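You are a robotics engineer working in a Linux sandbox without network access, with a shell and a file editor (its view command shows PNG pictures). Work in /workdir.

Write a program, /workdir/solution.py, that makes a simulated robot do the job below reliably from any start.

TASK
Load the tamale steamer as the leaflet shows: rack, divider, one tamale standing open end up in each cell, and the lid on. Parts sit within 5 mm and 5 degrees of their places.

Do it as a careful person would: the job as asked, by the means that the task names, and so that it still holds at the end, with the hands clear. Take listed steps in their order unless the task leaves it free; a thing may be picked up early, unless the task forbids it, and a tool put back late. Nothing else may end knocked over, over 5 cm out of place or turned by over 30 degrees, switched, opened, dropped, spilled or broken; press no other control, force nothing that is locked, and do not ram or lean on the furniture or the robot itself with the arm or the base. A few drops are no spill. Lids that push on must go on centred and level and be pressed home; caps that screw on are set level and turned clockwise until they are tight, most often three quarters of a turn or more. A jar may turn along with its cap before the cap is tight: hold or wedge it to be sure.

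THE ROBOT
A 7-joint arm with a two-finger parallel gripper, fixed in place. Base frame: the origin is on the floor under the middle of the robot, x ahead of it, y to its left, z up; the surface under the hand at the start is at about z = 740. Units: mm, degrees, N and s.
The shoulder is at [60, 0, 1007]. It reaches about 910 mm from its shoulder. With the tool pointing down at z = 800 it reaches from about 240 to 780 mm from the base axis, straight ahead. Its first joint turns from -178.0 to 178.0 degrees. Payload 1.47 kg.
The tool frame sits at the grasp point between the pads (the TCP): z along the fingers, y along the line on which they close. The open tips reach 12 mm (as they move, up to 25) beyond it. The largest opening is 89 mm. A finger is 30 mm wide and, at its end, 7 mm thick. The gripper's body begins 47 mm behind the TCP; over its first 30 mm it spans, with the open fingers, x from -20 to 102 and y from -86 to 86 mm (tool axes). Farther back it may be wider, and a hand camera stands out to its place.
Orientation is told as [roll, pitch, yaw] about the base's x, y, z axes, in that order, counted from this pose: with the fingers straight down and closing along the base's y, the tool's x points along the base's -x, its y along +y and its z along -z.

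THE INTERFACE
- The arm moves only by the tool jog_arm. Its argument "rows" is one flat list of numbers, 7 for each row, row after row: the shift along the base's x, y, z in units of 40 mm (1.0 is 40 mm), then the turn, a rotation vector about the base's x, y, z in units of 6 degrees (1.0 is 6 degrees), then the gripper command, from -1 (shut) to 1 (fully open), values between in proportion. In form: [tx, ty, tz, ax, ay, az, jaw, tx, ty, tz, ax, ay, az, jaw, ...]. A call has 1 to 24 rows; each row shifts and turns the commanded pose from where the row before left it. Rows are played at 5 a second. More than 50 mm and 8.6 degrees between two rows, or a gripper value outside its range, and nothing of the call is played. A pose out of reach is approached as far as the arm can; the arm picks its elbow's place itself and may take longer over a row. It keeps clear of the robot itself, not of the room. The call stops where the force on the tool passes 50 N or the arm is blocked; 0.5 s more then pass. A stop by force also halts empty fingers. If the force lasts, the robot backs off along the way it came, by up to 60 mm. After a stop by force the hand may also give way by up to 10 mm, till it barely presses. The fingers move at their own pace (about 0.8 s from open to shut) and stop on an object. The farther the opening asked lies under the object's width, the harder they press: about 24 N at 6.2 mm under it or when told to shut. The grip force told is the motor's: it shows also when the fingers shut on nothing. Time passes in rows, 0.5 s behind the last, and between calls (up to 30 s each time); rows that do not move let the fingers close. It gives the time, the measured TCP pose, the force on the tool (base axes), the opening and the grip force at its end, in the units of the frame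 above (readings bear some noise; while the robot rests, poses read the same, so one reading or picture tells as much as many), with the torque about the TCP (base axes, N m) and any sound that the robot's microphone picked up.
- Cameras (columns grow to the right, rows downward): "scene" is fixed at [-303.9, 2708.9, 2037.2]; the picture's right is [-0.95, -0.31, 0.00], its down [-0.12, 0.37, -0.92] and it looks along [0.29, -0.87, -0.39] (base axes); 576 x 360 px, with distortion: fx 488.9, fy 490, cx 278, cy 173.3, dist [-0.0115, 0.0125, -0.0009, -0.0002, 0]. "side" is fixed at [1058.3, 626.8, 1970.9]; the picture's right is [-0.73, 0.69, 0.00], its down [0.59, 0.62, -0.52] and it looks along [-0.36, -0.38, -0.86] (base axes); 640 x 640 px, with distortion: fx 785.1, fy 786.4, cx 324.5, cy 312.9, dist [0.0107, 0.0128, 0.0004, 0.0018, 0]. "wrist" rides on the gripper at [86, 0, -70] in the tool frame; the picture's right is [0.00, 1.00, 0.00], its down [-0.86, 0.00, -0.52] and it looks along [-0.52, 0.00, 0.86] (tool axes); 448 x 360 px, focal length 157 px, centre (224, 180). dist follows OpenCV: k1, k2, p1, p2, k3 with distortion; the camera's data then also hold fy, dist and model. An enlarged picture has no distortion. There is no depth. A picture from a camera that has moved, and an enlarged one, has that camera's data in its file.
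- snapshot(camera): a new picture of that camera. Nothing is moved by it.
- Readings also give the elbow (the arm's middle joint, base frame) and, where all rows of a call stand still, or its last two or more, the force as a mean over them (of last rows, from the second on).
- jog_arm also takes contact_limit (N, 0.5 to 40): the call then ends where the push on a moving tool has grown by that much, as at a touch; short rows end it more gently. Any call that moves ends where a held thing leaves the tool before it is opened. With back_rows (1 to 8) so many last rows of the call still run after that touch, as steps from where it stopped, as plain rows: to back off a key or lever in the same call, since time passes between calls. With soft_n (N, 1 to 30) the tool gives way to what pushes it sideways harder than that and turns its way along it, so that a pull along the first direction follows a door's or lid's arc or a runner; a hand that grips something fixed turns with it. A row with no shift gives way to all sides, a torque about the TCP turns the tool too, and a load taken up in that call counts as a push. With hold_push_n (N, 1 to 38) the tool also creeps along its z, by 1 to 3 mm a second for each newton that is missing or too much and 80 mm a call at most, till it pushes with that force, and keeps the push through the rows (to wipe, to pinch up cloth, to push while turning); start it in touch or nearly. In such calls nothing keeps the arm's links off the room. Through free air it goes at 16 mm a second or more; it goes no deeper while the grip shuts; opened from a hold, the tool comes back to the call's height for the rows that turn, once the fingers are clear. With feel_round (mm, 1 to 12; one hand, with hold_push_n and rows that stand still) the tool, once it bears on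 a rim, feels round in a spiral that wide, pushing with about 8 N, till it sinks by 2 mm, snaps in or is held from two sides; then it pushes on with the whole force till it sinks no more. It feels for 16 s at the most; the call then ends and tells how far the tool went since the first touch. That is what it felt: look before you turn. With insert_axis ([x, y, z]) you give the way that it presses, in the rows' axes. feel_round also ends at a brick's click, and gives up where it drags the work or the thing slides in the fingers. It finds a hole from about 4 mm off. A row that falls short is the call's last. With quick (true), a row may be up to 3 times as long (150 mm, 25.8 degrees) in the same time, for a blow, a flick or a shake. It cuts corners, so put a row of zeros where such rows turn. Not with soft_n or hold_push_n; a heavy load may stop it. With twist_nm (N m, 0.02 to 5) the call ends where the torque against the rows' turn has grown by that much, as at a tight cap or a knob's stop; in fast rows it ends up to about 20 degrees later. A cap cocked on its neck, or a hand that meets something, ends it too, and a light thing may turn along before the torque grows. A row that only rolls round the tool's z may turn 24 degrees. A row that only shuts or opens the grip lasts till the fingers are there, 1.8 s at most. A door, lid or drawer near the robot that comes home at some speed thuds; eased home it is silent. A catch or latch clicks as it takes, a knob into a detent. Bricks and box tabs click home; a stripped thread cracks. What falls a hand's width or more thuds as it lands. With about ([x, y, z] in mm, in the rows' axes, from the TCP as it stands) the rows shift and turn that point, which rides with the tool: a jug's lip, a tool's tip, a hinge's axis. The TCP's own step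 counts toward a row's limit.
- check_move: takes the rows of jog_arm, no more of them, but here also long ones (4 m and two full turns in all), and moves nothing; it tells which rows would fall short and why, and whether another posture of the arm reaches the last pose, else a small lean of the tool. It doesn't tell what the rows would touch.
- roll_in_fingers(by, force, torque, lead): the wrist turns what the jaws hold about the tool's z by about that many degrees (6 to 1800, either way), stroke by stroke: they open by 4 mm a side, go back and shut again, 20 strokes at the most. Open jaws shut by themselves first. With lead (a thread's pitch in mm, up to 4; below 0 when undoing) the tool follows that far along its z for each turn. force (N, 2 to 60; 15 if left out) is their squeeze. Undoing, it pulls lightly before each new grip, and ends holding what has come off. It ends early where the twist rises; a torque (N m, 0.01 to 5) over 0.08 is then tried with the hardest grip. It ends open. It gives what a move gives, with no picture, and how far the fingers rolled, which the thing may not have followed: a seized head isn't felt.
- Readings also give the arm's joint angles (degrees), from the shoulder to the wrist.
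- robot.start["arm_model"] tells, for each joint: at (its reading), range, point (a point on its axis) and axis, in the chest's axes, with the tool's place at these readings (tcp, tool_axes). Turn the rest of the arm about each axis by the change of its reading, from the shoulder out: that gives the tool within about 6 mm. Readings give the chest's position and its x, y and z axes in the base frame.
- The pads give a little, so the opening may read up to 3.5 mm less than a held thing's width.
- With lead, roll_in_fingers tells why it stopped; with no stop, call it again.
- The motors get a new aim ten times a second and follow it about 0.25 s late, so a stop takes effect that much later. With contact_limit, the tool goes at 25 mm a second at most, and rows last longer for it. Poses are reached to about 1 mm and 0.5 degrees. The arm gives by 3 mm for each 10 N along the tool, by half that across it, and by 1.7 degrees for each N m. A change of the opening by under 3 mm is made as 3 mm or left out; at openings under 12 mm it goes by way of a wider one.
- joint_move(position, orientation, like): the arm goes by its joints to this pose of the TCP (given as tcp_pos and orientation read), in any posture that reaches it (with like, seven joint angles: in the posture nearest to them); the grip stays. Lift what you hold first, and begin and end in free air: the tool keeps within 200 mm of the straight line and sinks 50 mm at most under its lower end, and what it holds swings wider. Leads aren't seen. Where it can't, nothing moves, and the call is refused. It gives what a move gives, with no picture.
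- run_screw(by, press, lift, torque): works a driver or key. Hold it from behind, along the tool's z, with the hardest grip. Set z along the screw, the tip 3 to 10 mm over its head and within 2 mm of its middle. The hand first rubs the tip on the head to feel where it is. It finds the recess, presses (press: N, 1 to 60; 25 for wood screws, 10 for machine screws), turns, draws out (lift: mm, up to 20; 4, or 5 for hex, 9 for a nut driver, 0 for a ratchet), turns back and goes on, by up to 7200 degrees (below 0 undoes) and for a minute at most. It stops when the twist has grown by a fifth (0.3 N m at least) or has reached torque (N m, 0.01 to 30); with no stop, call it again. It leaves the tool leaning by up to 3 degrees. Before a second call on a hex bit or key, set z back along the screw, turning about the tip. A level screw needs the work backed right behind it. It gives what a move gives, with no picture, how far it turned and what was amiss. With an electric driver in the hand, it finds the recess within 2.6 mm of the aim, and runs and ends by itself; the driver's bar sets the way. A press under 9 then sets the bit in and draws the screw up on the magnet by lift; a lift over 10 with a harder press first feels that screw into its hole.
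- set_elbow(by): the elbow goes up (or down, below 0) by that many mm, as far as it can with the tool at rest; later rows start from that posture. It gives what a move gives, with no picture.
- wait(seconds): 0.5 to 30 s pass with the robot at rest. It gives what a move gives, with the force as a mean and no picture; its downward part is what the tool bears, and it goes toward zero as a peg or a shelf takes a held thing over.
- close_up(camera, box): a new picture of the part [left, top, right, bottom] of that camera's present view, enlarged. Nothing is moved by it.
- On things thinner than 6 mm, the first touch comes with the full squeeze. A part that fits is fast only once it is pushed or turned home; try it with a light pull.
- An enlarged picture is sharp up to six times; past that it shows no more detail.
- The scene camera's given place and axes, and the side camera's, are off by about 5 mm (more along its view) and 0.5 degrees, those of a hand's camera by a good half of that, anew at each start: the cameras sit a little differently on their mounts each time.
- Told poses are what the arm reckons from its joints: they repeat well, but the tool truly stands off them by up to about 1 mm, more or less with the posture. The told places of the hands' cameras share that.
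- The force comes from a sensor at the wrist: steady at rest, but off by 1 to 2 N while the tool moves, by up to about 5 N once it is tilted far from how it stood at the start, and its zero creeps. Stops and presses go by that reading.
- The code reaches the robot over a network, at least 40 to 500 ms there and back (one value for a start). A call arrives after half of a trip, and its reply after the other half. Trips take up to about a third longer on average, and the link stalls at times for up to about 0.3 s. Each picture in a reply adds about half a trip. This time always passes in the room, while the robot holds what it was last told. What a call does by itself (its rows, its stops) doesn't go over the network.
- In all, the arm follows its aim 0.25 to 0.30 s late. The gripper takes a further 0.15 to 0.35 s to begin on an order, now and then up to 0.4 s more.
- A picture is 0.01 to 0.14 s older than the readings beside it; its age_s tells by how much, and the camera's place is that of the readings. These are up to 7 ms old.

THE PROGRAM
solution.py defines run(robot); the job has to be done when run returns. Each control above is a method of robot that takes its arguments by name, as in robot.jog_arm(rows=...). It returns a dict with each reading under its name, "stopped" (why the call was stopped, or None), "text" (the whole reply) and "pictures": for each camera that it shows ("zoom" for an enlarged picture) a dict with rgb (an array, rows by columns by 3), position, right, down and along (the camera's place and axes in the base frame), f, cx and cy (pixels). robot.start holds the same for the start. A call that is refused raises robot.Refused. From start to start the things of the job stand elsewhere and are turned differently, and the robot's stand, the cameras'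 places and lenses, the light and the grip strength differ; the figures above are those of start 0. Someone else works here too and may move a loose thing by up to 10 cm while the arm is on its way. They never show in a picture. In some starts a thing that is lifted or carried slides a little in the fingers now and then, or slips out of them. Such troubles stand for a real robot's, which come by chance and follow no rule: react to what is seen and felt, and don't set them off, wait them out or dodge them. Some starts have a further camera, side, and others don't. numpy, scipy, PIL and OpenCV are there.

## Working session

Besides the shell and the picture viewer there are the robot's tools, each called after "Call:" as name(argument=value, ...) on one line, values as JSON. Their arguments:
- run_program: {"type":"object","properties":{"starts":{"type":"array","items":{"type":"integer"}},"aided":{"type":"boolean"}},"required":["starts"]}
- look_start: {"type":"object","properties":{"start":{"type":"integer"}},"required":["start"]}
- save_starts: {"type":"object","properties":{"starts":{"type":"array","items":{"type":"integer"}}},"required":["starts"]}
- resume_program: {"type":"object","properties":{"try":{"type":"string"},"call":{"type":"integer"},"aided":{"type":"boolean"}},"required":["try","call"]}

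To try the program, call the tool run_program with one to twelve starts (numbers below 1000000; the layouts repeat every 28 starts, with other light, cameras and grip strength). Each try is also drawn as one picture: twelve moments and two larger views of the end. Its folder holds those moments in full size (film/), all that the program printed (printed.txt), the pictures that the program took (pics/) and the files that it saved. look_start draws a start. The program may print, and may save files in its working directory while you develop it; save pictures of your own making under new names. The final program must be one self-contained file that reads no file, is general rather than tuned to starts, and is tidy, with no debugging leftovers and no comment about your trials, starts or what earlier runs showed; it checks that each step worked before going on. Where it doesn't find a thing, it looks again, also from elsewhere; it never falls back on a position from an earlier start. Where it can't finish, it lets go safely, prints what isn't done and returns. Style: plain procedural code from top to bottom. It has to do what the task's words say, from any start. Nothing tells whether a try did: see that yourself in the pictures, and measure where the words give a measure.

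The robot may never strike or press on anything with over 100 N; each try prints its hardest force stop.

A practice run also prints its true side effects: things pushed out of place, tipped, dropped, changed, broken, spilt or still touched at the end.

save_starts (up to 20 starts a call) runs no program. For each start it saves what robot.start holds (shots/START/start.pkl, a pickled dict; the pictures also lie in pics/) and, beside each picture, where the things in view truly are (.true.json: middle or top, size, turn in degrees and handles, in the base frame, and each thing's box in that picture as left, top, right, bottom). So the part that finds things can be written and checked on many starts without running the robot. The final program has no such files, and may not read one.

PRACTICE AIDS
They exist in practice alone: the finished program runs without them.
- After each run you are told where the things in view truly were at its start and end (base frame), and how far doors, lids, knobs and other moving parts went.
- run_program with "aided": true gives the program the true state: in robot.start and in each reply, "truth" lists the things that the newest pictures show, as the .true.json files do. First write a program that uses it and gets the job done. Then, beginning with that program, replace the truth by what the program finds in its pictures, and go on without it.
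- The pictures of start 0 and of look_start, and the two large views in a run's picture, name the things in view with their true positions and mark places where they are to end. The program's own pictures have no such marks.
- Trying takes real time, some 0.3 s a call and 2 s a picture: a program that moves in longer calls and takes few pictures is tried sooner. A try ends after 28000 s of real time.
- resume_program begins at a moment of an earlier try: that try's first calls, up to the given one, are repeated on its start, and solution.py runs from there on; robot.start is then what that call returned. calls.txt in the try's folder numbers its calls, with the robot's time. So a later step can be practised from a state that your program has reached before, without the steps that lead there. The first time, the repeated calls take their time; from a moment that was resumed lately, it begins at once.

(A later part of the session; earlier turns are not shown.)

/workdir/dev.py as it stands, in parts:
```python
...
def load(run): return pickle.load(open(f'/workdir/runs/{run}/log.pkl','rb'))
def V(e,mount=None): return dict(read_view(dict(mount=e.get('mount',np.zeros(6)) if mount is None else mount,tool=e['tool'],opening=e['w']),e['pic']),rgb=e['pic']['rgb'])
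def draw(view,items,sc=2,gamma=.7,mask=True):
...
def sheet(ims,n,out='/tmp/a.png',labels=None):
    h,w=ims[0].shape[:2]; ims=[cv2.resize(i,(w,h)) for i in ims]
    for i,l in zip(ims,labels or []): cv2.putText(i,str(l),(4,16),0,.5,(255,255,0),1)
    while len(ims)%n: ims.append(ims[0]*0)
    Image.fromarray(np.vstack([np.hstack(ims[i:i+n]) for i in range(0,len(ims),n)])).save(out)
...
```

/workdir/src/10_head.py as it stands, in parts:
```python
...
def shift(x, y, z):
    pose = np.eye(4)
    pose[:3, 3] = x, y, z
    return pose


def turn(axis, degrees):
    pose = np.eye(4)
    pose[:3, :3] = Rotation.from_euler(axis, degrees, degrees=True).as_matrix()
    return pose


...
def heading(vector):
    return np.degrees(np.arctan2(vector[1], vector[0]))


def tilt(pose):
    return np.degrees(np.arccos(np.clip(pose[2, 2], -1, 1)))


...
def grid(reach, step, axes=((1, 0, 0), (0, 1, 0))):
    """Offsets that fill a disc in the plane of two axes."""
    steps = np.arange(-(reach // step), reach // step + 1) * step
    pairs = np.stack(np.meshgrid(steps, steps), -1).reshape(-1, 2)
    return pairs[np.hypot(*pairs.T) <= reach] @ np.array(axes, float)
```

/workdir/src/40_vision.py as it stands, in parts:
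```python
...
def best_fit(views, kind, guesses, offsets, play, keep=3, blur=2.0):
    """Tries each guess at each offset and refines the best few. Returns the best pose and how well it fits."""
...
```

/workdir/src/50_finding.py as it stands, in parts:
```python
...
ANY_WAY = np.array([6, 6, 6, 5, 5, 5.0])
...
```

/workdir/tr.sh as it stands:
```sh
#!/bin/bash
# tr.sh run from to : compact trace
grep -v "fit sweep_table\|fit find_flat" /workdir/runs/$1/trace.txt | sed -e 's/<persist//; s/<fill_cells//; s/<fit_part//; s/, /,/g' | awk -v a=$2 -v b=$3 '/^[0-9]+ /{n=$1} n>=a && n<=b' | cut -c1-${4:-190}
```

```bash
cd /workdir && ls runs runs/015_start4 && for s in 4 6; do echo == $s; cat runs/015_start$s/printed.txt; ./tr.sh 015_start$s 34 80 170 | grep -v "fit look_into_pot tamale"; done
```

```text
runs:
002_start1
003_start8
004_start8
005_start8
006_start8
007_start8
008_start8
009_start1
009_start8
010_start2
011_start0
011_start10
011_start11
011_start12
011_start13
011_start3
011_start30
011_start4
011_start5
011_start6
011_start7
011_start9
012_start0
013_start1
013_start3
014_start12
014_start2
014_start4
014_start5
015_start4
015_start6
015_start7
015_start9

runs/015_start4:
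calls.txt
film
film.png
log.pkl
pics
printed.txt
solution.py
trace.txt
== 4
DROP rack 100
Mishap: dropped.
Mishap: the rack is not where it should be.
Mishap: the rack can't be taken as it lies.
Mishap: the rack can't be taken as it lies.
Mishap: the rack can't be taken as it lies.
Mishap: the rack can't be taken as it lies.
Mishap: the rack can't be taken as it lies.
Stopped, as it went wrong too often. Not done: rack, divider, tamales, lid.
34 58.3 set_opening<take_hold<pick_up [436.2,-163.3,881.8] [0.0,0.3,-159.5] F [-0.3,-0.1,0.3] w 14.0 27.9 cmd 0.0 q [-21,-5,-3,137,0,47,-44] 
35 59.7 jog<pick_up<move [435.6,-162.8,931.2] [-0.1,0.3,-159.5] F [-0.4,0.1,-1.1] w 14.0 28.4 cmd 0.0 q [-21,-9,-3,133,0,56,-44] 
36 61.4 travel<come_alongside<come_alongside [544.4,-86.7,1060.8] [0.0,-0.2,-160.8] F [-0.2,0.0,-1.0] w 14.0 27.8 cmd 0.0 q [-14,3,4,98,0,79,-29] 
37 63.0 jog<come_alongside<put_down [511.0,33.3,1060.9] [0.1,-0.2,-160.8] F [-0.4,-0.2,-1.3] w 14.0 27.5 cmd 0.0 q [-7,-5,11,107,1,78,-16] 
DROP rack 100
38 64.6 set_opening<come_alongside<put_down [511.2,33.3,1061.2] [0.0,-0.2,-160.8] F [-0.1,-0.2,0.1] w 22.1 0.1 cmd 22.0 q [-7,-5,11,107,1,78,-16] 
39 65.8 set_opening<come_alongside<put_down [511.2,33.3,1061.2] [0.0,-0.2,-160.8] F [-0.1,-0.3,0.1] w 22.1 0.1 cmd 22.0 q [-7,-5,11,107,1,78,-16] 
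MISHAP dropped
40 66.5 jog<back_off<back_off [511.2,33.3,1061.2] [0.0,-0.2,-160.8] F [-0.2,-0.2,0.2] w 22.1 0.1 cmd 22.0 q [-7,-5,11,107,1,78,-16] 
41 68.7 set_opening<back_off<back_off [511.2,33.3,1061.2] [0.0,-0.2,-160.8] F [-0.1,-0.3,0.3] w 88.8 0.1 cmd 88.8 q [-7,-5,11,107,1,78,-16] 
42 70.9 travel<survey<find_everything [502.3,234.2,1189.6] [0.0,15.1,-152.1] F [0.0,-0.7,0.2] w 88.8 0.2 cmd 88.8 q [26,-5,2,90,0,80,0] 
43 PIC 15 survey<find_everything
44 73.3 travel<survey<find_everything [558.4,-42.2,1189.6] [0.0,15.2,175.2] F [-0.2,-0.9,-0.2] w 88.8 0.0 cmd 88.8 q [-4,-5,-1,90,0,79,0] 
45 PIC 16 survey<find_everything
46 75.7 travel<survey<find_everything [426.8,-340.1,1190.0] [-0.2,14.9,137.1] F [0.0,-0.3,0.3] w 88.8 0.1 cmd 88.8 q [-41,-5,-2,90,0,80,0] 
47 PIC 17 survey<find_everything
48 83.0 travel<view_from_above<look_from_two_sides [460.1,172.0,1088.2] [-0.1,0.2,122.1] F [-0.1,-0.3,0.2] w 88.8 0.0 cmd 88.8 q [22,-8,2,106,0,82,81] 
49 PIC 18 look_from_two_sides<look_into_pot<find_everything
50 87.9 travel<view_from_above<look_from_two_sides [488.2,80.8,1087.6] [0.0,0.2,-88.0] F [0.0,-0.1,0.1] w 88.8 0.0 cmd 88.8 q [11,-8,-1,106,0,82,-81] 
51 PIC 19 look_from_two_sides<look_into_pot<find_everything
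    fit look_into_pot pot q 0.67 [485.4,131.0,740.0] err [0.4,2.0,0.0] yaw -0.5 tilt 0.0/0 0.1s
    fit fit_closely deck q 0.62 [484.0,129.6,722.7] err [-119.6,318.6,-105.7] yaw -41.1 tilt 2.2/125 0.0s
    fit fit_closely rack q 0.19 [483.9,129.5,722.5] err [-119.7,318.5,-105.9] yaw -97.1 tilt 2.8/125 0.2s
52 95.3 travel<view_from_above<look_from_two_sides [561.0,-90.3,1020.3] [0.1,-0.1,89.2] F [-0.2,0.0,0.4] w 88.8 0.0 cmd 88.8 q [-2,6,-9,101,1,73,80] 
53 PIC 20 look_from_two_sides<find_fallen_part<find_everything
54 99.4 travel<view_from_above<look_from_two_sides [535.0,-182.5,1020.1] [-0.2,0.2,-120.7] F [-0.1,0.0,0.3] w 88.8 0.0 cmd 88.8 q [-14,6,-8,101,1,73,-81] 
55 PIC 21 look_from_two_sides<find_fallen_part<find_everything
    fit fit_closely deck q 0.35 [601.1,-55.8,875.3] err [-2.5,133.1,46.8] yaw -175.7 tilt 150.2/125 0.0s
    fit fit_closely rack q 0.07 [600.4,-55.4,875.7] err [-3.2,133.5,47.3] yaw -174.0 tilt 150.3/125 0.2s
56 105.5 travel<view_from_above<look_from_two_sides [662.8,-20.3,1020.0] [0.0,0.2,98.4] F [0.0,-0.2,0.4] w 88.8 0.1 cmd 88.8 q [1,26,-4,73,1,80,79] 
57 PIC 22 look_from_two_sides<find_fallen_part<find_everything
58 109.6 travel<view_from_above<look_from_two_sides [651.7,-116.7,1020.0] [-0.1,0.1,-111.7] F [0.1,-0.1,0.1] w 88.8 0.1 cmd 88.8 q [-12,26,1,73,0,81,-79] 
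59 PIC 23 look_from_two_sides<find_fallen_part<find_everything
    fit fit_closely deck q 0.39 [632.2,-171.7,841.1] err [28.6,17.3,12.7] yaw -155.1 tilt 75.4/125 0.0s
    fit fit_closely rack q 0.39 [632.1,-172.1,841.8] err [28.5,16.9,13.4] yaw -154.9 tilt 75.4/125 0.1s
    plan rack ([511.0,-147.0,740.0],'tilt',0,'lean',80) 0.7s
60 114.8 travel<move [684.3,-250.5,955.0] [-16.2,5.0,142.6] F [-0.1,-0.9,0.1] w 88.8 0.1 cmd 88.8 q [-26,35,0,73,17,65,4] 
61 PIC 24 inspect<move
    fit fit_closely deck q 0.05 [638.7,-171.2,842.6] err [35.1,17.7,14.1] yaw -155.5 tilt 75.8/125 0.0s
    fit fit_closely rack q 0.04 [638.0,-170.1,843.1] err [34.4,18.9,14.7] yaw -156.3 tilt 74.7/125 0.1s
MISHAP the rack is not where it should be
62 116.4 jog<back_off<back_off [676.9,-260.5,998.8] [-16.2,5.1,142.8] F [-0.1,-0.9,-0.1] w 88.8 0.0 cmd 88.8 q [-27,34,-1,67,16,72,4] 
63 117.6 set_opening<back_off<back_off [677.0,-260.2,998.5] [-16.2,5.1,142.8] F [0.0,-0.8,0.1] w 88.8 0.1 cmd 88.8 q [-27,34,-1,67,16,72,4] 
64 119.8 travel<survey<find_everything [361.1,291.8,1190.1] [0.0,15.0,-136.0] F [0.0,-0.9,0.3] w 88.8 0.0 cmd 88.8 q [44,-20,0,105,0,80,0] 
65 PIC 25 survey<find_everything
66 122.2 travel<survey<find_everything [472.3,81.1,1189.8] [0.1,15.1,-169.0] F [0.1,-0.9,0.3] w 88.8 0.1 cmd 88.8 q [11,-20,0,105,0,80,0] 
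67 PIC 26 survey<find_everything
68 123.8 travel<survey<find_everything [433.4,-190.2,1189.8] [-0.2,15.1,152.9] F [-0.1,-0.3,-0.1] w 88.8 0.0 cmd 88.8 q [-26,-20,-1,105,0,80,0] 
69 PIC 27 survey<find_everything
70 130.7 travel<view_from_above<look_from_two_sides [459.7,172.2,1088.0] [0.0,-0.1,122.2] F [-0.3,-0.5,0.2] w 88.8 0.0 cmd 88.8 q [22,-8,2,106,0,82,81] 
71 PIC 28 look_from_two_sides<look_into_pot<find_everything
72 134.8 travel<view_from_above<look_from_two_sides [488.1,80.9,1087.9] [-0.2,0.2,-88.0] F [-0.1,-0.4,0.3] w 88.8 0.0 cmd 88.8 q [12,-8,-1,106,0,82,-81] 
73 PIC 29 look_from_two_sides<look_into_pot<find_everything
    fit look_into_pot pot q 0.69 [485.4,130.7,740.0] err [0.4,1.7,0.0] yaw -0.7 tilt 0.0/0 0.1s
    fit fit_closely deck q 0.65 [486.0,130.3,885.5] err [-117.7,319.3,57.1] yaw 77.9 tilt 0.1/125 0.0s
    fit fit_closely rack q 0.19 [486.0,130.2,885.4] err [-117.6,319.2,56.9] yaw 85.0 tilt 0.1/125 0.2s
74 142.3 travel<view_from_above<look_from_two_sides [561.3,-100.4,1020.5] [0.0,0.1,88.3] F [-0.3,-0.2,0.1] w 88.8 0.1 cmd 88.8 q [-10,6,-1,100,0,73,80] 
75 PIC 30 look_from_two_sides<find_fallen_part<find_everything
76 146.4 travel<view_from_above<look_from_two_sides [534.2,-192.8,1020.3] [0.0,0.0,-121.7] F [0.2,-0.2,0.2] w 88.8 0.0 cmd 88.8 q [-22,6,0,100,0,73,-80] 
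77 PIC 31 look_from_two_sides<find_fallen_part<find_everything
    fit fit_closely deck q 0.35 [606.3,-56.2,875.8] err [2.7,132.8,47.4] yaw -178.9 tilt 158.0/125 0.0s
    fit fit_closely rack q 0.10 [606.6,-56.3,875.0] err [3.0,132.7,46.5] yaw -179.8 tilt 157.7/125 0.2s
78 152.6 travel<view_from_above<look_from_two_sides [663.7,-30.7,1020.1] [-0.2,-0.1,97.5] F [0.0,-0.3,0.5] w 88.8 0.1 cmd 88.8 q [-2,26,-1,73,0,80,79] 
79 PIC 32 look_from_two_sides<find_fallen_part<find_everything
80 156.7 travel<view_from_above<look_from_two_sides [650.8,-126.9,1019.6] [-0.2,0.2,-112.6] F [0.0,-0.5,0.2] w 88.8 0.0 cmd 88.8 q [-14,27,2,73,-1,81,-79] 
== 6
DROP rack 149
Mishap: dropped.
Mishap: the rack is not where it should be.
Mishap: the rack is not where it should be.
Mishap: the rack can't be taken as it lies.
Mishap: the rack can't be taken as it lies.
Mishap: the rack can't be taken as it lies.
Mishap: the rack is not where it should be.
Stopped, as it went wrong too often. Not done: rack, divider, tamales, lid.
34 57.9 set_opening<take_hold<pick_up [398.0,-213.5,881.1] [0.2,0.2,-150.3] F [-0.1,0.3,0.0] w 14.0 28.2 cmd 0.0 q [-31,-6,-1,139,0,47,-62] 
35 59.2 jog<pick_up<move [398.5,-213.1,930.8] [0.2,0.2,-150.3] F [0.3,0.4,-1.0] w 14.0 27.9 cmd 0.0 q [-31,-11,-1,135,0,56,-62] 
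36 60.9 travel<come_alongside<come_alongside [553.0,-169.4,1061.1] [-0.1,-0.2,-171.1] F [-0.1,0.1,-1.2] w 14.0 27.6 cmd 0.0 q [-24,9,6,91,-1,81,-27] 
37 62.1 jog<come_alongside<put_down [532.1,-95.3,1060.9] [-0.1,-0.2,-171.0] F [0.1,0.1,-1.5] w 14.0 27.9 cmd 0.0 q [-20,1,9,101,0,79,-20] 
DROP rack 149
38 63.8 set_opening<come_alongside<put_down [532.2,-95.6,1061.1] [-0.1,-0.1,-171.0] F [0.2,-0.1,0.2] w 22.1 0.1 cmd 22.0 q [-20,1,9,101,0,79,-20] 
39 65.0 set_opening<come_alongside<put_down [532.2,-95.5,1061.0] [-0.1,-0.1,-171.0] F [0.1,0.0,0.0] w 22.1 0.0 cmd 22.0 q [-20,1,9,101,0,79,-20]  heard: thud
MISHAP dropped
40 65.8 jog<back_off<back_off [532.2,-95.6,1061.0] [-0.1,-0.1,-171.0] F [0.1,0.0,0.0] w 22.1 0.1 cmd 22.0 q [-20,1,9,101,0,79,-20] 
41 67.8 set_opening<back_off<back_off [532.3,-95.6,1061.0] [-0.1,-0.1,-171.0] F [-0.2,0.0,0.1] w 88.9 0.2 cmd 88.8 q [-20,1,9,101,0,79,-20] 
42 70.2 travel<survey<find_everything [502.2,233.7,1189.7] [-0.1,14.9,-152.2] F [0.2,0.1,-0.1] w 88.9 0.1 cmd 88.8 q [23,-5,4,90,1,80,0] 
43 PIC 15 survey<find_everything
44 71.7 travel<survey<find_everything [558.5,-46.4,1189.8] [0.0,15.1,175.1] F [0.1,0.1,0.0] w 88.9 0.0 cmd 88.8 q [-4,-5,-2,90,0,80,0] 
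45 PIC 16 survey<find_everything
46 74.2 travel<survey<find_everything [426.1,-340.4,1190.0] [-0.1,14.9,137.1] F [0.2,-0.3,0.1] w 88.9 0.1 cmd 88.8 q [-40,-5,-2,90,0,80,0] 
47 PIC 17 survey<find_everything
48 81.4 travel<view_from_above<look_from_two_sides [477.4,95.3,1088.7] [0.1,0.0,111.3] F [0.1,0.0,0.1] w 88.9 0.1 cmd 88.8 q [12,-10,1,107,0,82,81] 
49 PIC 18 look_from_two_sides<look_into_pot<find_everything
50 85.5 travel<view_from_above<look_from_two_sides [487.9,-0.7,1088.5] [0.0,0.1,-98.7] F [0.1,0.0,0.0] w 88.9 0.0 cmd 88.8 q [0,-10,0,108,0,82,-82] 
51 PIC 19 look_from_two_sides<look_into_pot<find_everything
    fit look_into_pot pot q 0.67 [493.1,47.0,740.0] err [0.1,-2.0,0.0] yaw -1.5 tilt 0.0/0 0.1s
    fit fit_closely deck q 0.62 [492.2,47.0,723.3] err [349.8,709.1,644.9] yaw 37.3 tilt 6.8/73 0.0s
    fit fit_closely rack q 0.19 [492.2,47.2,722.4] err [349.9,709.3,644.1] yaw 26.7 tilt 6.0/73 0.2s
52 92.7 travel<view_from_above<look_from_two_sides [441.2,-141.5,1020.7] [0.0,-0.2,77.9] F [0.0,0.1,0.1] w 88.9 0.0 cmd 88.8 q [-23,-14,2,122,1,71,81] 
53 PIC 20 look_from_two_sides<find_fallen_part<find_everything
54 96.8 travel<view_from_above<look_from_two_sides [396.2,-227.6,1019.4] [0.0,0.0,-132.1] F [0.0,0.2,0.0] w 88.9 0.2 cmd 88.8 q [-32,-14,-2,123,-1,71,-82] 
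55 PIC 21 look_from_two_sides<find_fallen_part<find_everything
    fit fit_closely deck q 0.35 [507.4,-139.2,808.4] err [365.1,522.9,730.0] yaw 47.9 tilt 62.8/73 0.0s
    fit fit_closely rack q 0.34 [510.0,-137.8,809.2] err [367.7,524.3,730.9] yaw 46.6 tilt 62.5/73 0.1s
56 102.5 travel<view_from_above<look_from_two_sides [552.5,-481.4,1011.6] [0.1,10.0,87.5] F [0.3,-0.4,-0.2] w 88.9 0.1 cmd 88.8 q [-40,44,-3,49,-5,81,51] 
57 PIC 22 look_from_two_sides<find_fallen_part<find_everything
58 105.5 travel<view_from_above<look_from_two_sides [501.1,-528.2,1011.4] [0.0,10.0,177.8] F [0.1,0.2,0.0] w 88.9 0.0 cmd 88.8 q [-53,43,0,50,8,81,-51] 
59 PIC 23 look_from_two_sides<find_fallen_part<find_everything
    fit fit_closely deck q 0.69 [495.5,-485.6,746.1] err [353.2,176.5,667.7] yaw -48.4 tilt 14.4/73 0.0s
    fit fit_closely rack q 0.19 [495.5,-485.6,746.1] err [353.2,176.5,667.7] yaw -52.4 tilt 15.1/73 0.2s
60 111.2 travel<view_from_above<look_from_two_sides [344.9,-216.9,1019.8] [0.1,0.2,60.2] F [0.0,-0.2,0.4] w 88.9 0.1 cmd 88.8 q [-38,-23,0,131,0,72,83] 
61 PIC 24 look_from_two_sides<find_fallen_part<find_everything
62 115.3 travel<view_from_above<look_from_two_sides [277.1,-285.6,1020.2] [0.0,0.1,-150.0] F [-0.1,-0.1,0.1] w 88.9 0.1 cmd 88.8 q [-50,-23,-3,131,-1,72,-82] 
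63 PIC 25 look_from_two_sides<find_fallen_part<find_everything
    fit fit_closely deck q 0.57 [299.9,-343.6,823.9] err [157.5,318.5,745.6] yaw 165.5 tilt 74.0/73 0.0s
    fit fit_closely rack q 0.57 [299.8,-343.7,823.6] err [157.5,318.5,745.2] yaw 165.4 tilt 74.0/73 0.1s
    plan rack ([493.0,47.0,744.0],'tilt',0,'lean',15) 0.1s
64 121.0 travel<move [91.4,-347.9,907.6] [23.1,-56.6,-23.7] F [-0.1,0.2,-0.1] w 88.9 0.1 cmd 88.8 q [-100,3,-16,136,50,84,49] 
65 PIC 26 inspect<move
    fit fit_closely deck q 0.02 [287.9,-347.7,823.3] err [145.6,314.4,745.0] yaw 165.1 tilt 73.8/73 0.0s
    fit fit_closely rack q 0.02 [286.2,-347.8,823.5] err [143.9,314.3,745.1] yaw 164.5 tilt 74.2/73 0.1s
MISHAP the rack is not where it should be
66 122.9 jog<back_off<back_off [90.6,-368.2,998.5] [22.9,-56.4,-23.4] F [-0.1,-0.2,0.1] w 88.9 0.1 cmd 88.8 q [-99,-3,-17,128,48,92,61] 
67 124.1 set_opening<back_off<back_off [90.5,-368.1,998.0] [23.0,-56.5,-23.5] F [0.0,-0.3,0.1] w 88.9 0.0 cmd 88.8 q [-99,-3,-17,128,48,92,61] 
68 127.7 travel<survey<find_everything [362.1,291.8,1190.3] [0.1,14.7,-135.9] F [0.0,0.0,0.1] w 88.9 0.0 cmd 88.8 q [44,-20,0,104,0,81,0] 
69 PIC 27 survey<find_everything
70 130.1 travel<survey<find_everything [472.3,81.2,1189.6] [0.0,14.8,-168.9] F [0.0,0.0,0.1] w 88.9 0.1 cmd 88.8 q [10,-20,0,105,0,80,0] 
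71 PIC 28 survey<find_everything
72 132.5 travel<survey<find_everything [434.6,-189.6,1190.0] [-0.1,15.0,153.1] F [0.1,-0.1,0.1] w 88.9 0.0 cmd 88.8 q [-26,-20,-1,105,0,80,0] 
73 PIC 29 survey<find_everything
74 139.6 travel<view_from_above<look_from_two_sides [475.7,94.7,1088.8] [-0.1,0.2,111.3] F [-0.1,0.2,0.2] w 88.9 0.1 cmd 88.8 q [11,-10,2,108,0,82,81] 
75 PIC 30 look_from_two_sides<look_into_pot<find_everything
76 143.7 travel<view_from_above<look_from_two_sides [486.5,-1.9,1088.6] [0.1,0.1,-98.7] F [0.0,0.1,0.2] w 88.9 0.0 cmd 88.8 q [5,-10,-5,108,-1,82,-81] 
77 PIC 31 look_from_two_sides<look_into_pot<find_everything
    fit look_into_pot pot q 0.64 [494.5,48.8,740.0] err [1.5,-0.2,0.0] yaw -1.1 tilt 0.0/0 0.1s
    fit fit_closely deck q 0.62 [492.4,47.0,723.3] err [350.1,709.2,644.9] yaw 32.7 tilt 6.0/73 0.0s
    fit fit_closely rack q 0.18 [492.4,47.1,722.6] err [350.0,709.2,644.3] yaw 23.3 tilt 5.8/73 0.2s
78 150.9 travel<view_from_above<look_from_two_sides [428.7,-121.0,1020.3] [0.0,-0.1,79.7] F [0.0,0.2,0.0] w 88.9 0.1 cmd 88.8 q [-20,-17,1,126,0,72,82] 
79 PIC 32 look_from_two_sides<find_fallen_part<find_everything
80 155.0 travel<view_from_above<look_from_two_sides [387.5,-208.3,1020.2] [0.1,0.1,-130.2] F [0.2,0.2,0.1] w 88.9 0.2 cmd 88.8 q [-31,-17,-1,126,0,71,-82] 
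```

```bash
cd /workdir && export OMP_NUM_THREADS=1 OPENBLAS_NUM_THREADS=1 && cat > /tmp/t.py <<'E'
exec(open('/workdir/dev.py').read())
L=load('015_start4')
ims=[];lab=[]
for i in range(15,25):
    e=L[i]; v=V(e); it=[(k,p) for w,k,p,q in e['fits'] if w=='fit_closely' and k=='rack']
    ims.append(draw(v,it,sc=1)); lab.append(i)
    print(i,[(t['name'],t['centre'],t['tilt'],t['yaw']) for t in e['truth'] if 'rack' in t['name']])
sheet(ims,4,labels=lab)
E
python3 /tmp/t.py
```

```text
15 [('steamer rack', [578.0, -134.0, 786.0], 125, 25.0)]
16 [('steamer rack', [578.0, -134.0, 786.0], 125, 25.0)]
17 [('steamer rack', [578.0, -134.0, 786.0], 125, 25.0)]
18 [('steamer rack', [578.0, -134.0, 786.0], 125, 25.0)]
19 [('steamer rack', [578.0, -134.0, 786.0], 125, 25.0)]
20 [('steamer rack', [578.0, -134.0, 786.0], 125, 25.0)]
21 [('steamer rack', [578.0, -134.0, 786.0], 125, 25.0)]
22 [('steamer rack', [578.0, -134.0, 786.0], 125, 25.0)]
23 [('steamer rack', [578.0, -134.0, 786.0], 125, 25.0)]
24 [('steamer rack', [578.0, -134.0, 786.0], 125, 25.0)]
```

View /tmp/a.png

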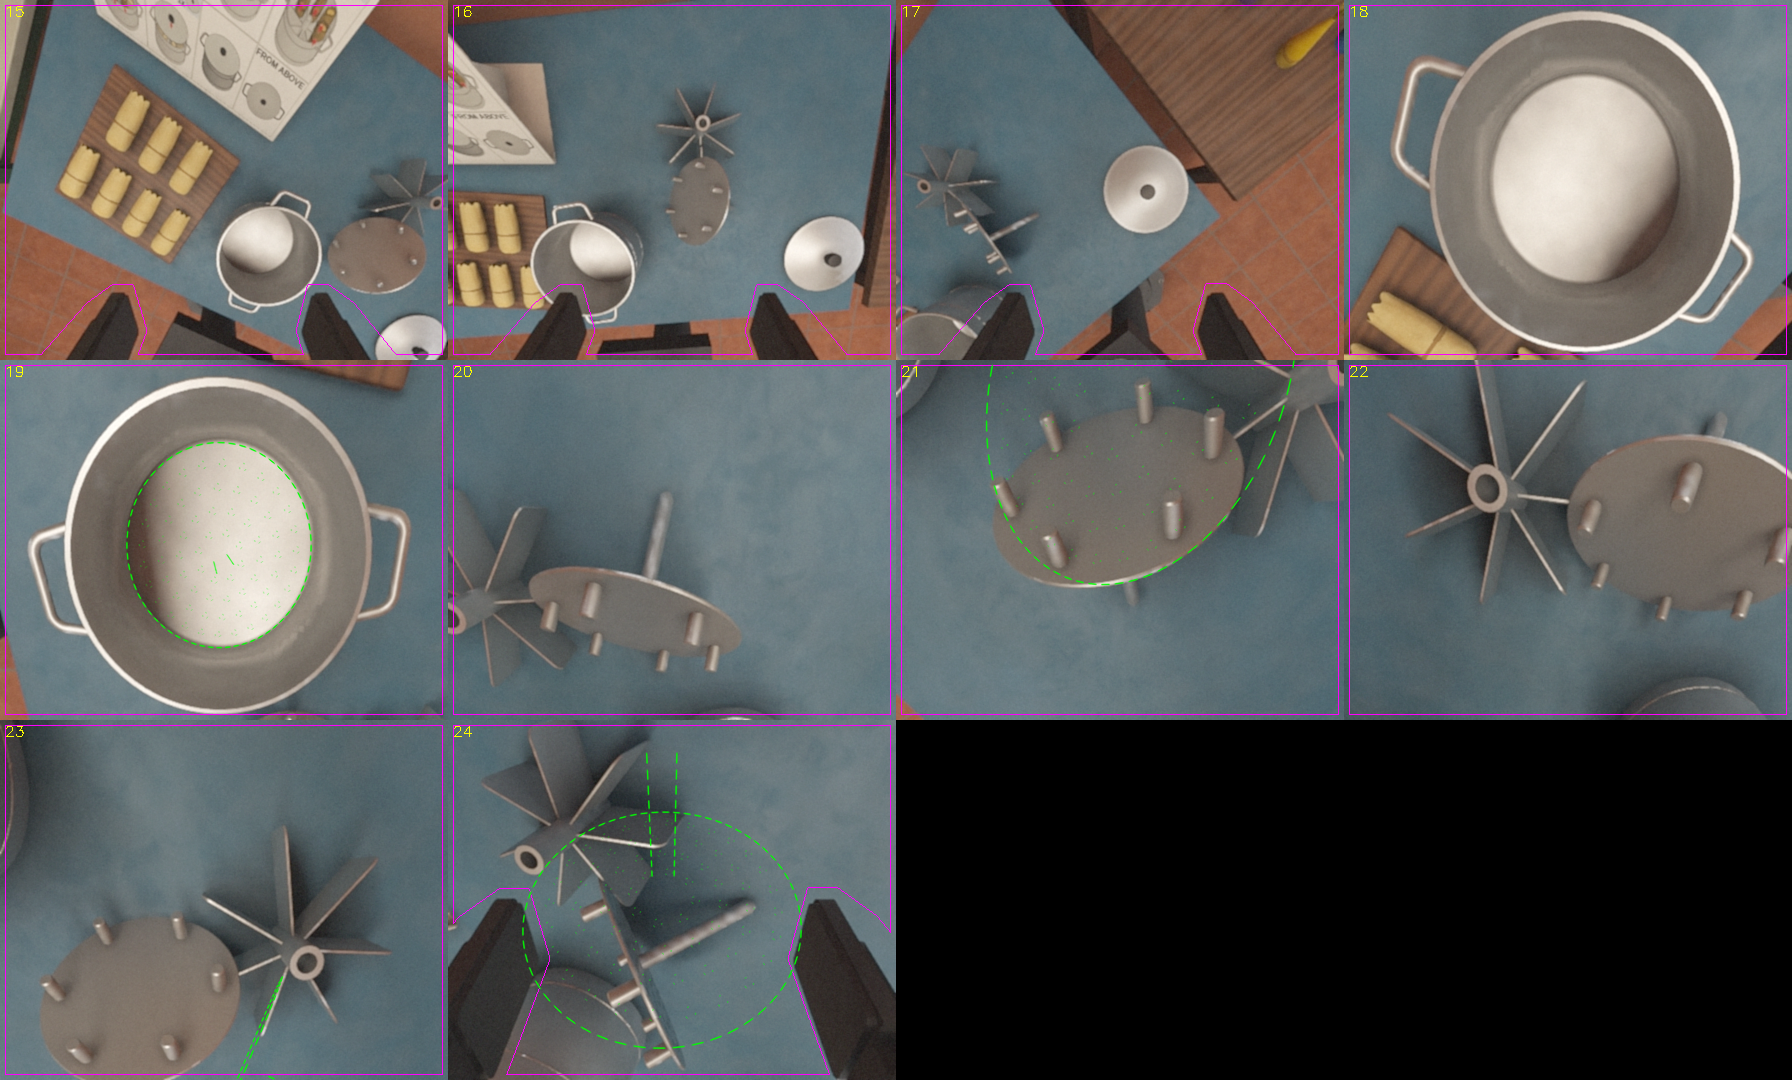

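```bash
cd /workdir && export OMP_NUM_THREADS=1 OPENBLAS_NUM_THREADS=1 && cat >> dev.py <<'E'
def true_fallen(kind,views,truth):
    t=[t for t in truth if t['name'].split()[-1]==kind][0]; shape={'rack':'deck'}.get(kind,kind)
    mid=(4.35 if kind=='divider' else 0,0,t['size'][2]/2)
    G=[shift(*t['centre'])@turn('z',a)@turn('y',t['tilt'])@turn('z',r)@shift(*-np.array(mid)) for a in range(0,360,5) for r in (np.arange(0,360,12) if kind=='divider' else [0])]
    return best_fit(views,shape,G,grid(2,2),ANY_WAY,keep=6)
E
cat > /tmp/t.py <<'E'
exec(open('/workdir/dev.py').read())
ims=[];lab=[]
for run in ('015_start4','015_start7','015_start9'):
  L=load(run)
  idx=[i for i,e in enumerate(L) if e['tag'].startswith('look_from_two_sides<find_fallen')][:6]
  for i in idx[::2]:
    vs=[V(L[i]),V(L[i+1])]
    P,q=true_fallen('rack',vs,L[i]['truth'])
    print(run,i,q,P[:3,3],tilt(P),heading(P[:3,2]),[ (w,k,round(q,2)) for w,k,p,q in L[i+1]['fits'] if w!='search_poses'], max(q for w,k,p,q in L[i+1]['fits'] if w=='search_poses'))
    ims+= [draw(v,[('deck',P)],sc=1) for v in vs]; lab+=[f'{run} {i}']*2
sheet(ims,6,labels=lab)
E
python3 /tmp/t.py
```

```text
015_start4 20 0.51843554 [594.63 -74.93 828.91] 125.60470978757259 -105.51651123305186 [('fit_closely', 'deck', np.float32(0.35)), ('fit_closely', 'rack', np.float32(0.07))] 0.31311718
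015_start4 22 0.56855524 [592.94 -75.65 827.77] 126.10284131211135 -105.26352527581517 [('fit_closely', 'deck', np.float32(0.39)), ('fit_closely', 'rack', np.float32(0.39))] 0.4257085
015_start4 30 0.5094471 [594.23 -75.12 828.88] 125.77992505888415 -105.09122417448611 [('fit_closely', 'deck', np.float32(0.35)), ('fit_closely', 'rack', np.float32(0.1))] 0.35265347
015_start7 20 0.61766106 [ 484.48 -213.06  825.64] 124.99561195908096 -157.33510328637044 [('fit_closely', 'deck', np.float32(0.47)), ('fit_closely', 'rack', np.float32(0.12))] 0.45712242
015_start7 22 0.63883287 [ 484.06 -212.6   826.64] 125.10162584363778 -157.80067387169663 [('fit_closely', 'deck', np.float32(0.64)), ('fit_closely', 'rack', np.float32(0.14))] 0.6365497
015_start7 24 0.5817423 [ 484.25 -213.28  828.37] 125.49096780572316 -157.8033691267094 [('fit_closely', 'deck', np.float32(0.58)), ('fit_closely', 'rack', np.float32(0.22))] 0.5798272
015_start9 32 0.62491554 [ 697.98 -160.51  826.81] 125.3165126062847 -105.78889123568446 [('fit_closely', 'deck', np.float32(0.61)), ('fit_closely', 'rack', np.float32(0.16))] 0.5978126
015_start9 34 0.5716281 [ 697.25 -160.31  828.28] 125.28495196454107 -105.98259865585092 [('fit_closely', 'deck', np.float32(0.34)), ('fit_closely', 'rack', np.float32(0.33))] 0.35453612
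015_start9 36 0.54167134 [ 695.61 -159.01  826.  ] 125.09200497580547 -104.52477680321257 [('fit_closely', 'deck', np.float32(0.55)), ('fit_closely', 'rack', np.float32(0.58))] 0.542461
```

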